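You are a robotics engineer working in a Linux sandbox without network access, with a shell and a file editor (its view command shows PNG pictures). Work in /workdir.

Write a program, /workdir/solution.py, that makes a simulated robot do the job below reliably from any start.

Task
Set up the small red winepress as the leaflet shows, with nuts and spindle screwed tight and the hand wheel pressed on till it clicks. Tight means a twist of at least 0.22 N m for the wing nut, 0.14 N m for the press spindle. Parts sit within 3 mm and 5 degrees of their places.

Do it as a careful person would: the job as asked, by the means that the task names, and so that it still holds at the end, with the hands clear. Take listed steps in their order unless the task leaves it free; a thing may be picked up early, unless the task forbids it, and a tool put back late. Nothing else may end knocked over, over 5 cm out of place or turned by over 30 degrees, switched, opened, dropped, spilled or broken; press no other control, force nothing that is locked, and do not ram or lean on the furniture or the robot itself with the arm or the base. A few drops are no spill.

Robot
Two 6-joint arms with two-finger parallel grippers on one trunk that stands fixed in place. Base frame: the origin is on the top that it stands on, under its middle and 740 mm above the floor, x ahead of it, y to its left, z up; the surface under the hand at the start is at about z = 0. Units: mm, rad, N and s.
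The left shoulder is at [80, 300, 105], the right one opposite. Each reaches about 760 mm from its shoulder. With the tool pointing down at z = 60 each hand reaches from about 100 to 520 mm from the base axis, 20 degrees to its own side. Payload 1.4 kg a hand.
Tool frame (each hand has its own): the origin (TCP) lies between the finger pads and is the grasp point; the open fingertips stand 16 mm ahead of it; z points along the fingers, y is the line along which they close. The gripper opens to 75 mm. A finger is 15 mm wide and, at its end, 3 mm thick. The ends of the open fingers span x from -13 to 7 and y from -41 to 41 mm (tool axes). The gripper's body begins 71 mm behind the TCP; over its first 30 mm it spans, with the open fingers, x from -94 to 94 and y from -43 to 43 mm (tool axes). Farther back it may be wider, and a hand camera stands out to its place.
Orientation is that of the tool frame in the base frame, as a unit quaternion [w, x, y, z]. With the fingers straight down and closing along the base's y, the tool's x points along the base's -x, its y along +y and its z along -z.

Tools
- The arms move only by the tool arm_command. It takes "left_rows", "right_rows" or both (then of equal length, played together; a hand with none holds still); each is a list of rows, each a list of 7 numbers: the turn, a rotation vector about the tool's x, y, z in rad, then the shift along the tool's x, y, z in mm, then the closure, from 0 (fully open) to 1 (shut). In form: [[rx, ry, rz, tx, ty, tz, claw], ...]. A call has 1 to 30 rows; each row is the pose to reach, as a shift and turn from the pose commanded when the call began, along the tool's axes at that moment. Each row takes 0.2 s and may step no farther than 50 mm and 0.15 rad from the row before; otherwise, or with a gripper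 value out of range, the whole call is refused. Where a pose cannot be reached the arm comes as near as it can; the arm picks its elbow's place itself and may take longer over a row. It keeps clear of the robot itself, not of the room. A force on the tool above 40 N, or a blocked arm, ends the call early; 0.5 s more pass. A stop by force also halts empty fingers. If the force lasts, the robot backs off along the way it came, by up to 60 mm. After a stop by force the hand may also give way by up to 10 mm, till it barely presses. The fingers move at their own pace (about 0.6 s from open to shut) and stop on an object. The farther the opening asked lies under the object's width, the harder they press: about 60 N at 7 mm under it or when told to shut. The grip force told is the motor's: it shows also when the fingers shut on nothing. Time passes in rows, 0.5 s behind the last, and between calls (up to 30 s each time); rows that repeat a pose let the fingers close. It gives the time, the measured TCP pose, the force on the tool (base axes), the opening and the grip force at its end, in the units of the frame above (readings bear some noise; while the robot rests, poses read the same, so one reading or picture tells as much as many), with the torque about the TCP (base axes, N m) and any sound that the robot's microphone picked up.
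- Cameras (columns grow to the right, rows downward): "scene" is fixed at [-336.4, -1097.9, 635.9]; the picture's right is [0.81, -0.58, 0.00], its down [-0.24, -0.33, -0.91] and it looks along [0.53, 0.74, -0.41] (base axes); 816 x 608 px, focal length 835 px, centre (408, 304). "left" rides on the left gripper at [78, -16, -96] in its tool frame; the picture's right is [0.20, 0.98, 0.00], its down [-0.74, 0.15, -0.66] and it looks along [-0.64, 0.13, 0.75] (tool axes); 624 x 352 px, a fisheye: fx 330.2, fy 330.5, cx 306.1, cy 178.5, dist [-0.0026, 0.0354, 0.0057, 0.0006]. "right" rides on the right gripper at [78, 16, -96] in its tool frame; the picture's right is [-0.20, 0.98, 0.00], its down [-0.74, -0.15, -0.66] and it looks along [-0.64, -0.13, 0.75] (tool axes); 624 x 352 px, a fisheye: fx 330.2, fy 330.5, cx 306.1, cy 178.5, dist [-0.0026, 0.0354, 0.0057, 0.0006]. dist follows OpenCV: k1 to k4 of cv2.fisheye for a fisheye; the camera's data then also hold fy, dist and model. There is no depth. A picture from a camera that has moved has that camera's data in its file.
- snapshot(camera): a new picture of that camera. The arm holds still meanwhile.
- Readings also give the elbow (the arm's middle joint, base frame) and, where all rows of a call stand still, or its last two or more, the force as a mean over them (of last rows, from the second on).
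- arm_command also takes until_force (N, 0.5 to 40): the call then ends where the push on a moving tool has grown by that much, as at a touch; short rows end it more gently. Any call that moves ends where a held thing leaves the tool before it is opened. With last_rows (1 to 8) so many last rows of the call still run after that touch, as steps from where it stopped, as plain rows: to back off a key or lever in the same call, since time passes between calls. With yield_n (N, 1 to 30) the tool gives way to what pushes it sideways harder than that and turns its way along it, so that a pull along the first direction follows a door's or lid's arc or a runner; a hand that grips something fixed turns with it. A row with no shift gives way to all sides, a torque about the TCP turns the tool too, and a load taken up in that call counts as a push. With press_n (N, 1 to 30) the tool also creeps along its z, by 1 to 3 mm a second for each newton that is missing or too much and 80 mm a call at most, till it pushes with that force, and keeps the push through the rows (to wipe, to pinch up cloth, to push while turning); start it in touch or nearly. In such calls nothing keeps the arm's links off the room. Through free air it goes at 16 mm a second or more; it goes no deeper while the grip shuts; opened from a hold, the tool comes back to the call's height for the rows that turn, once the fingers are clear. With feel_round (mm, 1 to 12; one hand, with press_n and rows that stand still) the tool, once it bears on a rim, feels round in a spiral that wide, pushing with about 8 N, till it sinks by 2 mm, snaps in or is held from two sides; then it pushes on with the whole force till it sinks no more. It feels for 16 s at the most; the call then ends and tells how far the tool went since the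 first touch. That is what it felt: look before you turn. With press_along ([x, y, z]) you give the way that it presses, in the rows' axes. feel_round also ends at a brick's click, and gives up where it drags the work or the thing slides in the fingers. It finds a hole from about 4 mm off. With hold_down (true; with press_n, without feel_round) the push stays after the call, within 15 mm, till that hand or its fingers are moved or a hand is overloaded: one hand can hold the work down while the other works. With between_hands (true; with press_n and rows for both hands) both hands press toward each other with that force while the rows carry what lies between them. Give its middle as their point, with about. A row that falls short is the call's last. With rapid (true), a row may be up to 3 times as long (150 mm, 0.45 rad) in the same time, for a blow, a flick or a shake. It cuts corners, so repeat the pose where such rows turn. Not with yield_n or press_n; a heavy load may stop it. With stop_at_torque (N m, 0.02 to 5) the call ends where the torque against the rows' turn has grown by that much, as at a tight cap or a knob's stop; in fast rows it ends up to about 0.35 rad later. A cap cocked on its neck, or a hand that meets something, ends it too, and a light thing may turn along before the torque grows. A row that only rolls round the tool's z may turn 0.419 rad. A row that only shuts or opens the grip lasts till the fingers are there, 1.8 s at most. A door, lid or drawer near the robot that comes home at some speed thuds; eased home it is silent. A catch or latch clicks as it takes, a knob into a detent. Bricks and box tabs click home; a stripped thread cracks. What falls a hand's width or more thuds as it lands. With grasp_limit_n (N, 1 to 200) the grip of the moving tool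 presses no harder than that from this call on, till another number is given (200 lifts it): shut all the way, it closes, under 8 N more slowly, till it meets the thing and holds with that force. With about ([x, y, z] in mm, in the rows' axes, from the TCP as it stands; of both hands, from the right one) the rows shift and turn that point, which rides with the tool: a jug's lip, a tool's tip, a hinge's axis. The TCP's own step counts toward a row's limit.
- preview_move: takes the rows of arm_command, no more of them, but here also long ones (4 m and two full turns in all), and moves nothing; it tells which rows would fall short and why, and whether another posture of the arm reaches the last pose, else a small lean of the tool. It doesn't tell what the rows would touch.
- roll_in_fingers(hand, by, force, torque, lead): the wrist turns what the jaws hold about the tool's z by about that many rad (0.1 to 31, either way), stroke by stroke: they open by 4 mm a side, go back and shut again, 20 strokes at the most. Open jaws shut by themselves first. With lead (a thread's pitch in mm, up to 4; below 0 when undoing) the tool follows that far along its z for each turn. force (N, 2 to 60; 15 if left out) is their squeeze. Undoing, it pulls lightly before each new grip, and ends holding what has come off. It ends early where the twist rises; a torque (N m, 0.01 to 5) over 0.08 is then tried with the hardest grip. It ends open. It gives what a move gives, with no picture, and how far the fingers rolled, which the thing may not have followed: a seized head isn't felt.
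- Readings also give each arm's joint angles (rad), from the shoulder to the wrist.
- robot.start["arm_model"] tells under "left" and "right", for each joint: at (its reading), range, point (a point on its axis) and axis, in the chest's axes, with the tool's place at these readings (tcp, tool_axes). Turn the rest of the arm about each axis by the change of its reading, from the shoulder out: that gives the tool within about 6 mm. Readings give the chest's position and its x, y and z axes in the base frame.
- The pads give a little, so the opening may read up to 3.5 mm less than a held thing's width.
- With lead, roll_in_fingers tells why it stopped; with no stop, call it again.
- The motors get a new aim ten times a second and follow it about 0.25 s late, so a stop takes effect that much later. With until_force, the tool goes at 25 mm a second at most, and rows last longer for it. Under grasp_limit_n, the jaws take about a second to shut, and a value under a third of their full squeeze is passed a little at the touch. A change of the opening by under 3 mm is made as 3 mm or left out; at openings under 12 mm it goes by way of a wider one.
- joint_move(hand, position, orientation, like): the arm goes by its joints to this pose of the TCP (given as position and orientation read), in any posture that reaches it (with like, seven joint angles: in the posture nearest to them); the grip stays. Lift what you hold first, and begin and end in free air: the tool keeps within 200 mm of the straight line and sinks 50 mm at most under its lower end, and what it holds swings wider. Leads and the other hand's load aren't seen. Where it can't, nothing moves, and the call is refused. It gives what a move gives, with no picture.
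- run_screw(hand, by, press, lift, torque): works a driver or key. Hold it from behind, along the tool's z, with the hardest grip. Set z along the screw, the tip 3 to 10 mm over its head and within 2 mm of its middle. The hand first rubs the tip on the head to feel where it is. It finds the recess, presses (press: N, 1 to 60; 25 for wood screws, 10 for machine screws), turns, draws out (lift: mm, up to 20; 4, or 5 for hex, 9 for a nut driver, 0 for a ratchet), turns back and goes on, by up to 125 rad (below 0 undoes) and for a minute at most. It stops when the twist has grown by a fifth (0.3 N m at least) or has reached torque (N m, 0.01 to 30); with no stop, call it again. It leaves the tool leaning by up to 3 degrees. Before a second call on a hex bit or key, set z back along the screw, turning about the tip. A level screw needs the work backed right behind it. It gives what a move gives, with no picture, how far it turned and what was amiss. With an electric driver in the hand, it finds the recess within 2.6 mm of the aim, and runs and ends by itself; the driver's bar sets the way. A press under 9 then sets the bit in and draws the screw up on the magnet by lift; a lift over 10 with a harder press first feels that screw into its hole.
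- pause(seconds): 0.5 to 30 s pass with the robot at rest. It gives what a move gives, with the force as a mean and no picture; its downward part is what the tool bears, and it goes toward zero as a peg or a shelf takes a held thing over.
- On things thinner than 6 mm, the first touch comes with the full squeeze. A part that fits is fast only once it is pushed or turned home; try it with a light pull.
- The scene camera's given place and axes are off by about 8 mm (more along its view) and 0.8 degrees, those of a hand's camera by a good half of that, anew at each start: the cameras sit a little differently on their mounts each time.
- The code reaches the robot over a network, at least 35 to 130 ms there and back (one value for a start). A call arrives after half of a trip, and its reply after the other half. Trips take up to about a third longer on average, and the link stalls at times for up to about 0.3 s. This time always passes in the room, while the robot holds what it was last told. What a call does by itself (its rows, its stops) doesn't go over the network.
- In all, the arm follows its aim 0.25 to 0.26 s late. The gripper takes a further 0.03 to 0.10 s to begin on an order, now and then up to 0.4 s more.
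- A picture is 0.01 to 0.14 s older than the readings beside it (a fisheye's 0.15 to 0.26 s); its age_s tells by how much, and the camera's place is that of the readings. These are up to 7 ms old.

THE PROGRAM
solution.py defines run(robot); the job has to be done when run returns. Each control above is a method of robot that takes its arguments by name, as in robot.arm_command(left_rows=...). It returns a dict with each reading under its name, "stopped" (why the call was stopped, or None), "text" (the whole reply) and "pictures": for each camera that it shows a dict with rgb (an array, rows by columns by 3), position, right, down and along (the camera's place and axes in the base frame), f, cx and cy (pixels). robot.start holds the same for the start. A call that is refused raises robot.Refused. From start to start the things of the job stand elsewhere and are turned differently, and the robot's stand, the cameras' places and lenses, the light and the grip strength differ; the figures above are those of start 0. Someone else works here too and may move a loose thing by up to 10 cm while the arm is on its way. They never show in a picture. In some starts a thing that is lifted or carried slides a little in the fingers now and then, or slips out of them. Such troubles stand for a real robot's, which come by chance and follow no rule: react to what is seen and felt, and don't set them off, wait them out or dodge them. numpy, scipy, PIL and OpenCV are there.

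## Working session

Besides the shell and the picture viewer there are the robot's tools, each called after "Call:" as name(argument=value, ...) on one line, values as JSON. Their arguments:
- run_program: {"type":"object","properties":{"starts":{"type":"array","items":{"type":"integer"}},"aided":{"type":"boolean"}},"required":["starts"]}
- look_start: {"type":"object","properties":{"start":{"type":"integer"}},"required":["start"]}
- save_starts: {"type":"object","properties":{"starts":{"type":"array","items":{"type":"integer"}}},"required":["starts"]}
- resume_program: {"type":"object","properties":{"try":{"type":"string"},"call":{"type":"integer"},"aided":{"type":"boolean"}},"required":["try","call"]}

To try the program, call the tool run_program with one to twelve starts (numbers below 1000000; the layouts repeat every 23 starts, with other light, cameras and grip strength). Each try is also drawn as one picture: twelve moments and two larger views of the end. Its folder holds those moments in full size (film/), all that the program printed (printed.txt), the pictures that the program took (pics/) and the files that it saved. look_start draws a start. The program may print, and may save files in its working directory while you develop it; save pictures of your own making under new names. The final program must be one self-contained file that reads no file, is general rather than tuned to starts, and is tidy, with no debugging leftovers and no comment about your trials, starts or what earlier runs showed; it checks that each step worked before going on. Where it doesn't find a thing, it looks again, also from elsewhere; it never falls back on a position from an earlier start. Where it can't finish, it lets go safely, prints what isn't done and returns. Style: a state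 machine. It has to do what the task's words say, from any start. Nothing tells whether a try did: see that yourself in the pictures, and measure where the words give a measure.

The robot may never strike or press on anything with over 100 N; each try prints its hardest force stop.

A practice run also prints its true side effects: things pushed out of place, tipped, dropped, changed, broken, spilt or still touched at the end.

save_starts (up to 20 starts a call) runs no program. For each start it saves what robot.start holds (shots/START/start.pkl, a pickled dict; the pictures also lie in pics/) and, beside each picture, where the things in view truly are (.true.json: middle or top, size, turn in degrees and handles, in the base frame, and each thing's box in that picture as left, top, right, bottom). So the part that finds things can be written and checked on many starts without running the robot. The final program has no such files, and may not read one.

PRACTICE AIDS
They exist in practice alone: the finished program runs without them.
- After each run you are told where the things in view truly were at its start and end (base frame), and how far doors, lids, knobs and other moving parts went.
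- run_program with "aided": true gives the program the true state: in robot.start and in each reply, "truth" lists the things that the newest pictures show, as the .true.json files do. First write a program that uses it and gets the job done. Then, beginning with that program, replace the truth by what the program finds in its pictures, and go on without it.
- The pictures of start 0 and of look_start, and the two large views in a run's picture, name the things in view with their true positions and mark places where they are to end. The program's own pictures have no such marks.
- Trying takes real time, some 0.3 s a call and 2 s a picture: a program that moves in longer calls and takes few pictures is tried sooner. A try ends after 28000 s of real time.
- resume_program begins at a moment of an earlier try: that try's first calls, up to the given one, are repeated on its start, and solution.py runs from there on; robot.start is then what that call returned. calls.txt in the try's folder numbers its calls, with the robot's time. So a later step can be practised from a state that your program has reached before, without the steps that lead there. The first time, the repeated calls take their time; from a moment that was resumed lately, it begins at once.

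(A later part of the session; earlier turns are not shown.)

```bash
cd /workdir; sed -n '/^\[20[3-9]\]/,$p' runs/022_start5/dev.txt | grep -v -E "PRINT STOPPED|   reply|lined|guided" | awk '/^\[(2[0-2]|3[4-9]|[4-9])/' | cut -c1-185 | head -90
```

```text
[204]  examine stave sup 0.99 moved (-0.1 -1.2 -0.2 | -0.8 0.1 -0.2) tool (1.4 2.0 0.1 | -0.2 0.2 -0.2)
[204]   took True right open 11.1 w 12 pitch 35 grip 49.8
[204] INSERT stave t 506 real 723 cpu 77
[205] PRINT INSERT: the right arm stopped short: stopped in row 8 (right hand): the held thing left the tool; the commanded pose is now the measured one
[205] RECOVER stave t 511 real 728 cpu 77
[207]   let go
[208] SEARCH stave t 516 real 733 cpu 78
[215]  locate stave True [206.48 -60.1    6.  ] z axis [-0.01 -1.    0.  ] ([337.0, -30.0, 14.0], -56.0, 85)
[215] CHOOSE stave t 531 real 747 cpu 79
[215]  plan stave right cost 3.0 w 12 pitch 55 spot False seat (-47.4 0.0 0.0 | 0.0 0.0 180.0)
[215] FETCH stave t 531 real 751 cpu 82
[218]  examine stave sup 0.80 moved (0.2 -0.2 -0.0 | 0.1 -0.2 0.2) tool (-0.8 0.0 -0.0 | 0.1 -0.2 -0.3)
[220]  examine stave sup 0.88 moved (-0.1 -0.2 -0.0 | 0.0 -0.0 0.0) tool (0.5 0.6 0.0 | -0.1 0.1 0.2)
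[225]  examine stave sup 1.00 moved (0.4 -0.4 -0.5 | -0.2 -0.2 -0.1) tool (0.4 1.0 -0.5 | -0.1 0.1 -0.2)
[225]   took True right open 11.1 w 12 pitch 55 grip 49.8
[225] INSERT stave t 550 real 770 cpu 84
[227]  examine stave sup 1.01 moved (-0.1 0.0 -0.0 | -0.1 0.1 0.1) tool (1.2 0.0 -0.1 | -0.0 0.1 0.1)
[229]  examine stave sup 0.99 moved (-0.0 -0.0 -0.0 | -0.0 -0.0 -0.0) tool (-0.2 -0.0 -0.1 | -0.0 -0.1 0.0)
[340]  examine stave sup 0.97 moved (-0.0 -0.0 0.0 | -0.0 0.0 0.0) tool (-0.0 0.0 0.0 | 0.0 -0.0 -0.0)
[346]   try_seat True [0. 0.]
[348]   let go
[348] CHECK stave t 861 real 1255 cpu 135
[350]  examine stave sup 0.83 moved (0.3 -0.4 0.4 | -1.0 0.0 -0.0) tool (-0.6 -0.5 0.3 | -0.0 -0.0 -0.1)
[350]   sits (0.0 -0.0 -0.0 | -0.0 -0.0 0.0) ([305.0, -159.0, 101.0], 180.0, 0)
[350] ADVANCE stave t 865 real 1260 cpu 136
[350] CHOOSE stave t 865 real 1260 cpu 136
[350]  plan stave right cost 3.4 w 26 pitch -90 spot True seat (33.5 33.5 0.0 | 0.0 0.0 45.0)
[350] FETCH stave t 865 real 1263 cpu 139
[354]  examine stave sup 0.31 moved (0.0 0.0 -0.0 | 0.0 0.0 -0.0) tool (1.3 -0.5 0.5 | -0.0 0.1 0.2)
[355] SEARCH stave t 886 real 1279 cpu 141
[364]  locate stave True [ 225.18 -153.65   13.  ] z axis [0.01 1.   0.  ] ([305.0, -159.0, 101.0], 180.0, 0)
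[364] CHOOSE stave t 908 real 1298 cpu 143
[364] DRAG stave t 908 real 1299 cpu 143
[368]  examine stave sup 0.60 moved (2.4 0.2 -20.8 | -0.1 0.2 0.3) tool (-0.1 -1.3 -0.1 | -0.1 -0.1 0.2)
[375] SEARCH stave t 956 real 1347 cpu 155
[385]  locate stave True [ 219.58 -244.24   13.  ] z axis [-0.  1.  0.] ([305.0, -159.0, 101.0], 180.0, 0)
[385] CHOOSE stave t 980 real 1367 cpu 156
[385] DRAG stave t 980 real 1367 cpu 157
[389]  examine stave sup 0.90 moved (-2.0 0.0 -0.9 | -0.0 -0.0 0.0) tool (0.5 -0.4 0.9 | -0.0 0.0 0.1)
[395] SEARCH stave t 1021 real 1420 cpu 167
[403]  locate stave False [ 200.66 -116.87   13.  ] z axis [0. 1. 0.] ([308.0, -133.0, 101.0], 171.0, 0)
[461]  locate stave True [205.42 343.14   6.  ] z axis [-0.01  1.    0.  ] ([346.0, -19.0, 15.0], -18.0, 80)
[461] CHOOSE stave t 1148 real 1539 cpu 171
[461]  plan stave left cost 1.1 w 26 pitch 90 spot True seat (33.5 33.5 0.0 | 0.0 0.0 45.0)
[461] FETCH stave t 1148 real 1542 cpu 174
[464]  examine stave sup 0.50 moved (0.0 1.2 -0.5 | 0.6 0.0 -0.0) tool (-0.3 -0.4 -0.1 | -0.0 -0.0 0.0)
[466]  examine stave sup 0.47 moved (0.0 -0.6 0.3 | -0.3 0.0 0.0) tool (-0.2 -0.5 -0.5 | 0.2 -0.0 0.0)
[470]   took False left open 41.0 w 26 pitch 90 grip 0.0
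[471] SEARCH stave t 1168 real 1561 cpu 175
[473]  locate stave False [204.97 342.96   6.  ] z axis [-0.  1. -0.] ([346.0, -19.0, 15.0], -18.0, 80)
[529]  locate stave True [263.52 375.05   6.  ] z axis [1. 0. 0.] ([346.0, -19.0, 15.0], -18.0, 80)
[529] CHOOSE stave t 1270 real 1650 cpu 178
[529]  plan stave left cost 3.0 w 26 pitch 70 spot True seat (33.5 33.5 0.0 | 0.0 0.0 45.0)
[529] FETCH stave t 1270 real 1652 cpu 180
[532]  examine stave sup 0.37 moved (0.0 0.0 0.0 | 0.0 0.0 0.0) tool (-1.7 0.4 -0.5 | -0.0 -0.4 -0.3)
[534]  examine stave sup 0.37 moved (0.0 0.0 0.0 | 0.0 0.0 0.0) tool (0.1 0.2 0.0 | -0.0 0.0 -0.0)
[538]   took False left open 40.7 w 26 pitch 70 grip 0.1
[539] SEARCH stave t 1290 real 1668 cpu 181
[548]  locate stave False [263.52 375.05   6.  ] z axis [1. 0. 0.] ([346.0, -19.0, 15.0], -18.0, 80)
[605]  locate stave True [173.82 375.15   6.  ] z axis [-1.    0.01  0.  ] ([346.0, -19.0, 15.0], -18.0, 80)
[605] CHOOSE stave t 1416 real 1784 cpu 186
[605] DRAG stave t 1416 real 1785 cpu 186
[608]  examine stave sup 0.26 moved (0.0 0.0 0.0 | 0.0 0.0 -0.0) tool (0.0 0.0 -0.0 | -0.0 -0.0 0.0)
[615] SEARCH stave t 1451 real 1813 cpu 190
[623]  locate stave False [302.97 360.3    6.  ] z axis [-1.    0.01  0.  ] ([346.0, -19.0, 15.0], -18.0, 80)
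[679]  locate stave True [173.46 375.01   6.  ] z axis [-1.  0.  0.] ([346.0, -19.0, 15.0], -18.0, 80)
[679] CHOOSE stave t 1569 real 1914 cpu 195
[679] FINISH stave t 1569 real 1914 cpu 196
[680] PRINT left ['stave', 'hoop', 'plunger', 'yoke', 'nut', 'spindle', 'wheel']
[680] PRINT calls 680 t 1573 real 1917 cpu 196
```

View /workdir/runs/022_start5/film.png

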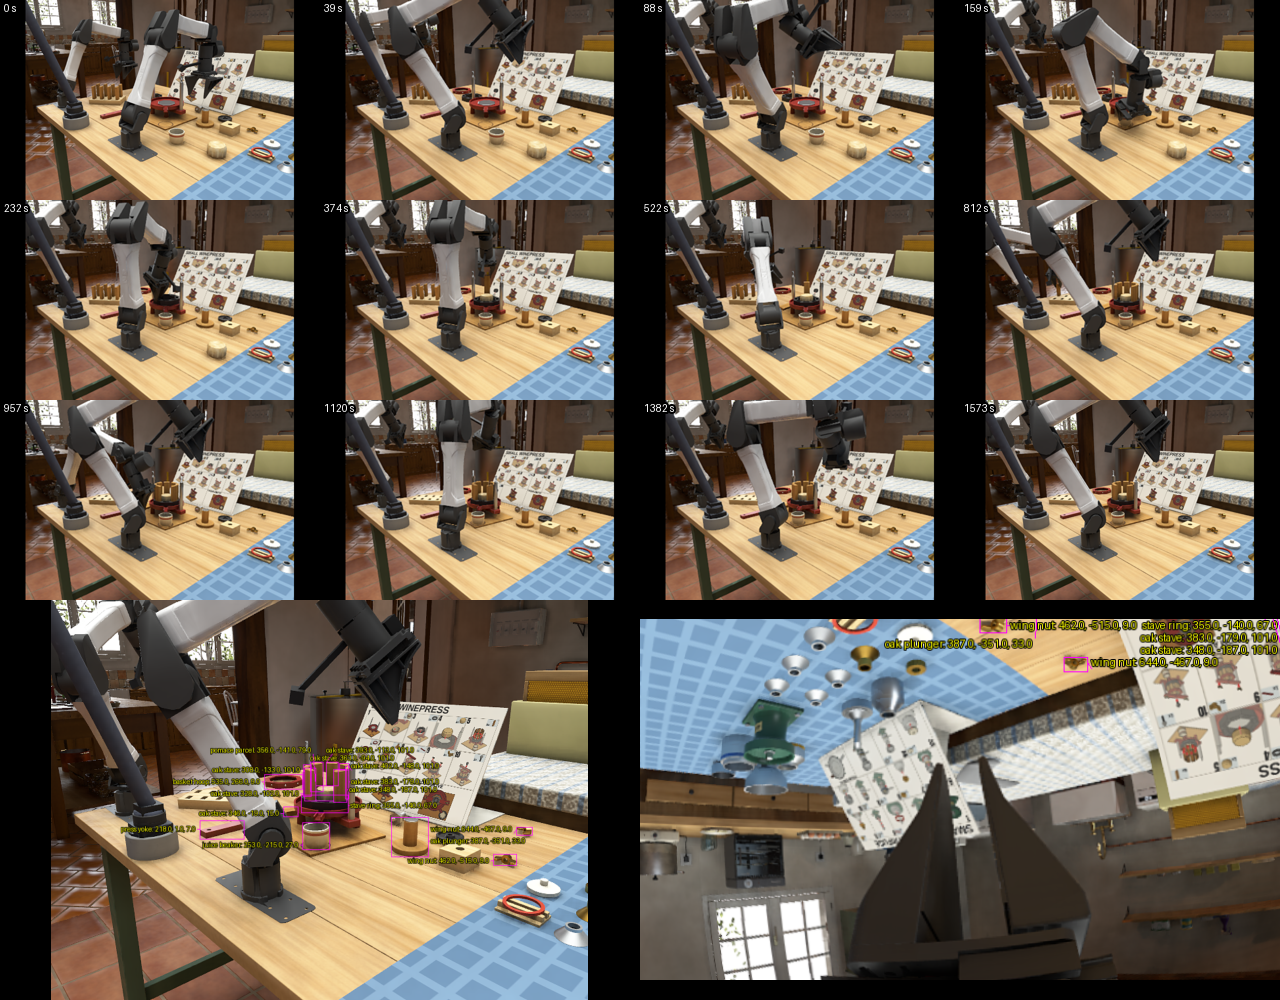

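```bash
cd /workdir; ls; wc -l src/*.py dev/*.py | tail -80; cat dev/cfg.json; cat build.sh
```

```text
__pycache__
build.sh
cases
dev
pics
runs
sheet.py
shots
solution.py
src
start0
v
    12 dev/t14.py
     7 dev/t15.py
    16 dev/t16.py
    19 dev/t17.py
    23 dev/t18.py
     9 dev/t19.py
    18 dev/t2.py
    30 dev/t20.py
    11 dev/t21.py
    20 dev/t22.py
    23 dev/t23.py
    19 dev/t24.py
    29 dev/t25.py
    18 dev/t26.py
    16 dev/t27.py
    37 dev/t3.py
    26 dev/t4.py
    29 dev/t5.py
    19 dev/t6.py
    18 dev/truths.py
    22 dev/u1.py
    12 dev/u10.py
    14 dev/u2.py
    16 dev/u3.py
    19 dev/u4.py
    18 dev/u5.py
     9 dev/u6.py
    12 dev/u7.py
    11 dev/u8.py
    19 dev/u9.py
    90 dev/vis.py
    19 dev/vz.py
    12 dev/w1.py
     3 dev/w10.py
    15 dev/w11.py
    13 dev/w12.py
     8 dev/w13.py
    17 dev/w14.py
     9 dev/w2.py
    12 dev/w3.py
     5 dev/w4.py
    36 dev/w5.py
     9 dev/w6.py
     9 dev/w7.py
     3 dev/w8.py
    20 dev/w9.py
     7 dev/x1.py
    11 dev/x2.py
    16 dev/x3.py
    20 dev/x4.py
    18 dev/x5.py
    17 dev/x6.py
    11 dev/x7.py
    27 dev/x8.py
    18 dev/x9.py
    11 dev/y1.py
    15 dev/y2.py
     7 dev/y3.py
    11 dev/y4.py
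    30 dev/y5.py
    11 dev/y6.py
    12 dev/z1.py
     9 dev/z10.py
    17 dev/z11.py
    10 dev/z12.py
    10 dev/z13.py
    18 dev/z14.py
     7 dev/z15.py
    12 dev/z16.py
    18 dev/z17.py
    24 dev/z18.py
    21 dev/z19.py
     7 dev/z3.py
    10 dev/z4.py
     9 dev/z5.py
    11 dev/z6.py
     9 dev/z7.py
     7 dev/z8.py
    29 dev/z9.py
  5462 total
{"patience": 9, "resume": {}, "drops": {}}
#!/bin/bash
# ./build.sh            -> final program ; ./build.sh dev/x.py ... -> with dev tails
cd /workdir
out=${OUT:-solution.py}
: > $out
first=1
for f in src/*.py "$@"; do
  [ $first = 1 ] || printf '\n\n' >> $out
  first=0
  cat $f >> $out
done
python3 -m py_compile $out && wc -l $out
```

```bash
cd /workdir; cat src/90_job.py
```

```text
# ---------------------------------------------------------------------------
# The job, as a state machine
# ---------------------------------------------------------------------------

PATIENCE = 12
MOST_STROKES = 70
FASTENED = ("nut", "spindle", "wheel")


class State(enum.Enum):
    SURVEY = "survey"
    CHOOSE = "choose"
    SEARCH = "search"
    DRAG = "drag"
    FETCH = "fetch"
    SET_DOWN = "set_down"
    INSERT = "insert"
    CHECK = "check"
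    GRIP_THREAD = "grip_thread"
    RUN_DOWN = "run_down"
    TIGHTEN = "tighten"
    CLICK = "click"
    ADVANCE = "advance"
    REVIEW = "review"
    RECOVER = "recover"
    FINISH = "finish"
    DONE = "done"


class Job:
    """Each state is a method that does its work, checks it and returns the next state."""

    def __init__(self, robot):
        self.scene = Scene(robot)
        self.hands = [Hand(self.scene, arm) for arm in self.scene.arms]
        self.planner = Planner(self.scene, self.hands)
        self.todo = {kind: list(part.seats) for kind, part in PARTS.items()}
        self.kind = self.seat = self.thing = self.hand = self.plan = self.berth = self.screwing = None
        self.setbacks = 0

    def run(self):
        state = State.SURVEY
        while state is not State.DONE:
            state = self.step(state)
        left = [kind for kind, seats in self.todo.items() if seats]
        print("Not done: " + ", ".join(left) + "." if left else "The winepress is set up.")

    def step(self, state):
        self.scene.searching = state is State.SEARCH
        try:
            return getattr(self, state.value)()
        except Trouble as trouble:
            print(f"{state.name}: {trouble}")
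            return self.setback(State.RECOVER)

    def use(self, hand):
        """Makes a hand the working one, with the other out of its way."""
        self.hand = next(other for other in self.hands if other is not hand)
        self.hand.park()
        self.hand = hand

    def forget_tries(self):
        for hand in self.hands:
            hand.tried, hand.arm.clicked = [], False

    def setback(self, state):
        """Goes on to a state, unless the present step has had too many setbacks."""
        self.setbacks += 1
        return state if self.setbacks <= PATIENCE else State.FINISH if self.setbacks <= PATIENCE + 4 else State.DONE

    def miss(self):
        """The thing isn't where it was taken to be; a stave may have been moved with its rack."""
        thing = self.thing
        self.hand.withdraw()
        thing.missed_at.append(thing.middle)
        if thing.parent is self.scene.one("rack") and len(thing.missed_at) == 1:
            thing = thing.parent
            thing.missed_at.append(thing.middle)
        thing.found = False
        return self.setback(State.SEARCH)

    def survey(self):
        self.scene.take_stock()
        return State.CHOOSE if self.scene.press.known else self.setback(State.SURVEY)

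    def choose(self):
        self.kind = next((kind for kind, seats in self.todo.items() if seats), None)
        if self.kind is None:
            return State.REVIEW
        loose = [thing for thing in self.scene.all(self.kind) if not thing.seated]
        found = [thing for thing in loose if thing.known]
        self.thing = (found or loose)[0]
        if not found:
            return self.setback(State.SEARCH)
        seats = self.todo[self.kind]
        misplaced = [thing for thing in found if thing.parent is self.scene.one(PARTS[self.kind].base)]
        if not misplaced:
            seats.insert(0, seats.pop(self.planner.hardest(self.thing, seats)))
        self.seat, self.plan = seats[0], self.planner.plan(misplaced or found, seats[0])
        return State.FETCH if self.plan else self.setback(State.DRAG)

    def search(self):
        """Looks round the place where the thing was last, and then over the whole table."""
        thing = self.thing.parent if self.thing.found else self.thing
        least = 0.4 if thing.parent else 0.15
        if thing.missed_at:
            place = thing.missed_at[-1] * [1, 1, 0]
            self.use(min(self.hands, key=lambda hand: norm(place - hand.arm.base)))
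            top = TopView(self.hand.look_round(place), place[:2] + [[-200], [200]])
            self.scene.locate(thing, top, RESTS[thing.kind], least + 0.1)
        if not thing.found and not (thing.parent and len(thing.missed_at) < 3):
            self.use(self.hands[0])
            top = TopView([picture for hand in self.hands for picture in hand.look_everywhere()], AREA)
            self.scene.locate(thing, top, RESTS[thing.kind], least)
        if thing.parent:
            thing.found = True
            return State.CHECK if thing.seated else State.CHOOSE
        thing.seated = False
        self.setbacks += 0 if thing.found else 2
        return State.CHOOSE

    def drag(self):
        drag = self.planner.drag(self.thing)
        if drag is None:
            print(f"The {self.kind} is out of reach.")
            return State.FINISH
        self.use(drag[0])
        self.hand.drag(self.thing, *drag[1:])
        return self.miss()

    def fetch(self):
        plan = self.plan
        self.thing, self.berth = plan.thing, None
        self.use(plan.hand)
        if not (self.hand.approach(plan.thing, plan.twin, plan.hold) and self.hand.take(plan.thing, plan.twin, plan.hold)):
            return self.miss()
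        return State.INSERT if plan.spot is None else State.SET_DOWN

    def set_down(self):
        """Lays the load on the table. What doesn't stand there may roll, and is looked for anew."""
        spot = self.planner.spot_for_load(self.hand) if self.plan.spot is None else self.plan.spot
        self.plan.spot = self.berth = None
        self.hand.set_down(spot)
        self.hand.withdraw()
        standing = spot[2, 2] > 0.9 and self.hand.inspect(self.thing, MOVED_ON_TABLE)
        return self.setback(State.CHOOSE) if standing else self.miss()

    def insert(self):
        self.berth = self.planner.berth_for_load(self.hand, self.seat)
        if self.berth is None:
            return State.SET_DOWN
        self.hand.insert(self.berth)
        self.hand.let_go(self.berth.base)
        self.thing.seated = True
        for stave in self.scene.all("stave") if self.kind == "hoop" else ():
            stave.loosen(PARTS["stave"].play, stave.pose)
        return State.CHECK

    def sits_well(self):
        part = PARTS[self.kind]
        aside, above, lean = self.berth.offset(self.thing)
        highest = part.deep + 1 if self.kind in FASTENED else 3
        return aside < part.near + 0.25 * self.setbacks and above < highest and lean < 5 * DEG

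    def seated_pose(self):
        return self.berth.on_axis(self.thing) if self.kind in FASTENED else self.berth.pose(key(0))

    def check(self):
        """Looks whether the part that was let go sits as it should."""
        thing, part = self.thing, PARTS[self.kind]
        self.hand.withdraw()
        if not self.hand.inspect(thing, 2 * LET_GO, self.seated_pose(), self.sits_well):
            return self.miss()
        if not self.sits_well():
            thing.seated = False
            aside, above, lean = self.berth.offset(thing)
            raise Trouble(f"the {self.kind} is {aside:.1f} mm beside its seat, {above:.1f} mm above it "
                          f"and leans by {lean / DEG:.0f} degrees")
        if part.stride:
            thing.put(self.seated_pose(), part.play, self.berth.base, self.seated_pose())
        self.screwing = None
        return State.GRIP_THREAD if self.kind in THREADS else State.CLICK if self.kind in FASTENED else State.ADVANCE

    def grip_thread(self):
        if self.screwing is None:
            self.forget_tries()
            self.screwing = Screwing(self.thing, *self.planner.window(self.thing))
            self.use(self.screwing.hand)
        if self.screwing.strokes > MOST_STROKES:
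            self.screwing.let_go()
            return State.FINISH
        self.screwing.take_hold()
        return State.TIGHTEN if self.screwing.snug else State.RUN_DOWN

    def run_down(self):
        self.screwing.run_down()
        if self.screwing.snug:
            return State.TIGHTEN
        self.hand.arm.relax()
        return State.GRIP_THREAD

    def tighten(self):
        if not self.screwing.tighten():
            self.hand.arm.relax()
            return State.GRIP_THREAD
        self.screwing.let_go()
        self.hand.inspect(self.thing, 3 * ON_THREAD)
        return State.ADVANCE

    def click(self):
        hand, thumb = self.planner.thumb(self.thing)
        self.use(hand)
        hand.press(self.thing, thumb)
        hand.inspect(self.thing, 2 * LET_GO, self.berth.pose(key(0)))
        if not any(arm.clicked for arm in self.scene.arms) or self.berth.offset(self.thing)[1] > 2.2 + self.setbacks:
            raise Trouble("the wheel hasn't clicked home")
        return State.ADVANCE

    def advance(self):
        self.todo[self.kind].pop(0)
        self.thing.missed_at = []
        self.setbacks, self.thing = 0, None
        self.forget_tries()
        return State.CHOOSE

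    def review(self):
        """The beaker is the one part that nothing holds in place, so it gets a last look."""
        self.kind, self.thing = "beaker", self.scene.one("beaker")
        self.berth = Berth(self.scene.press, PARTS["beaker"].seats[0], np.eye(4))
        self.use(min(self.hands, key=lambda hand: norm(self.thing.middle - hand.arm.base)))
        seen = self.hand.inspect(self.thing, 2 * LET_GO, self.berth.pose(key(0)), self.sits_well)
        if not seen or self.berth.offset(self.thing)[0] > 2.8:
            self.todo["beaker"] = [self.berth.seat]
            return State.CHECK
        return State.FINISH

    def recover(self):
        """Gets the working hand clear after a trouble, and goes back to the step that has to be redone."""
        if self.hand is None:
            return State.SURVEY
        hand, arm, thing = self.hand, self.hand.arm, self.thing
        if arm.held:
            part = PARTS[self.kind]
            aside, above, _ = self.berth.offset(thing) if self.berth else (np.inf, np.inf, 0)
            if hand.has_load() and aside < 5 and above < part.caught:
                thing.seated = True
            elif not hand.has_load():
                thing.seated = aside < 15 and above < part.entry[0, 2] + 10
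            if thing.seated or not hand.has_load():
                hand.let_go(self.berth.base if thing.seated else None)
                if not thing.seated:
                    return self.miss()
        elif arm.claw == 1:
            arm.grip(arm.opening + 15)
        if self.berth:
            self.berth.base.loosen(5 * PLAY)
        hand.withdraw()
        arm.fix_aim()
        if arm.held:
            return State.INSERT if self.setbacks % 2 and hand.hold.fits(arm.opening) else State.SET_DOWN
        return State.CHECK if thing and thing.seated else State.CHOOSE

    def finish(self):
        """Lays down what is still held and takes the hands clear."""
        for self.hand in self.hands if self.scene.bench else ():
            arm = self.hand.arm
            arm.fix_aim()
            if arm.held and self.hand.has_load():
                self.hand.set_down(self.planner.spot_for_load(self.hand))
            elif arm.claw == 1:
                arm.held = None
                arm.grip(arm.opening + 15)
            self.hand.park()
        return State.DONE


def run(robot):
    Job(robot).run()
```

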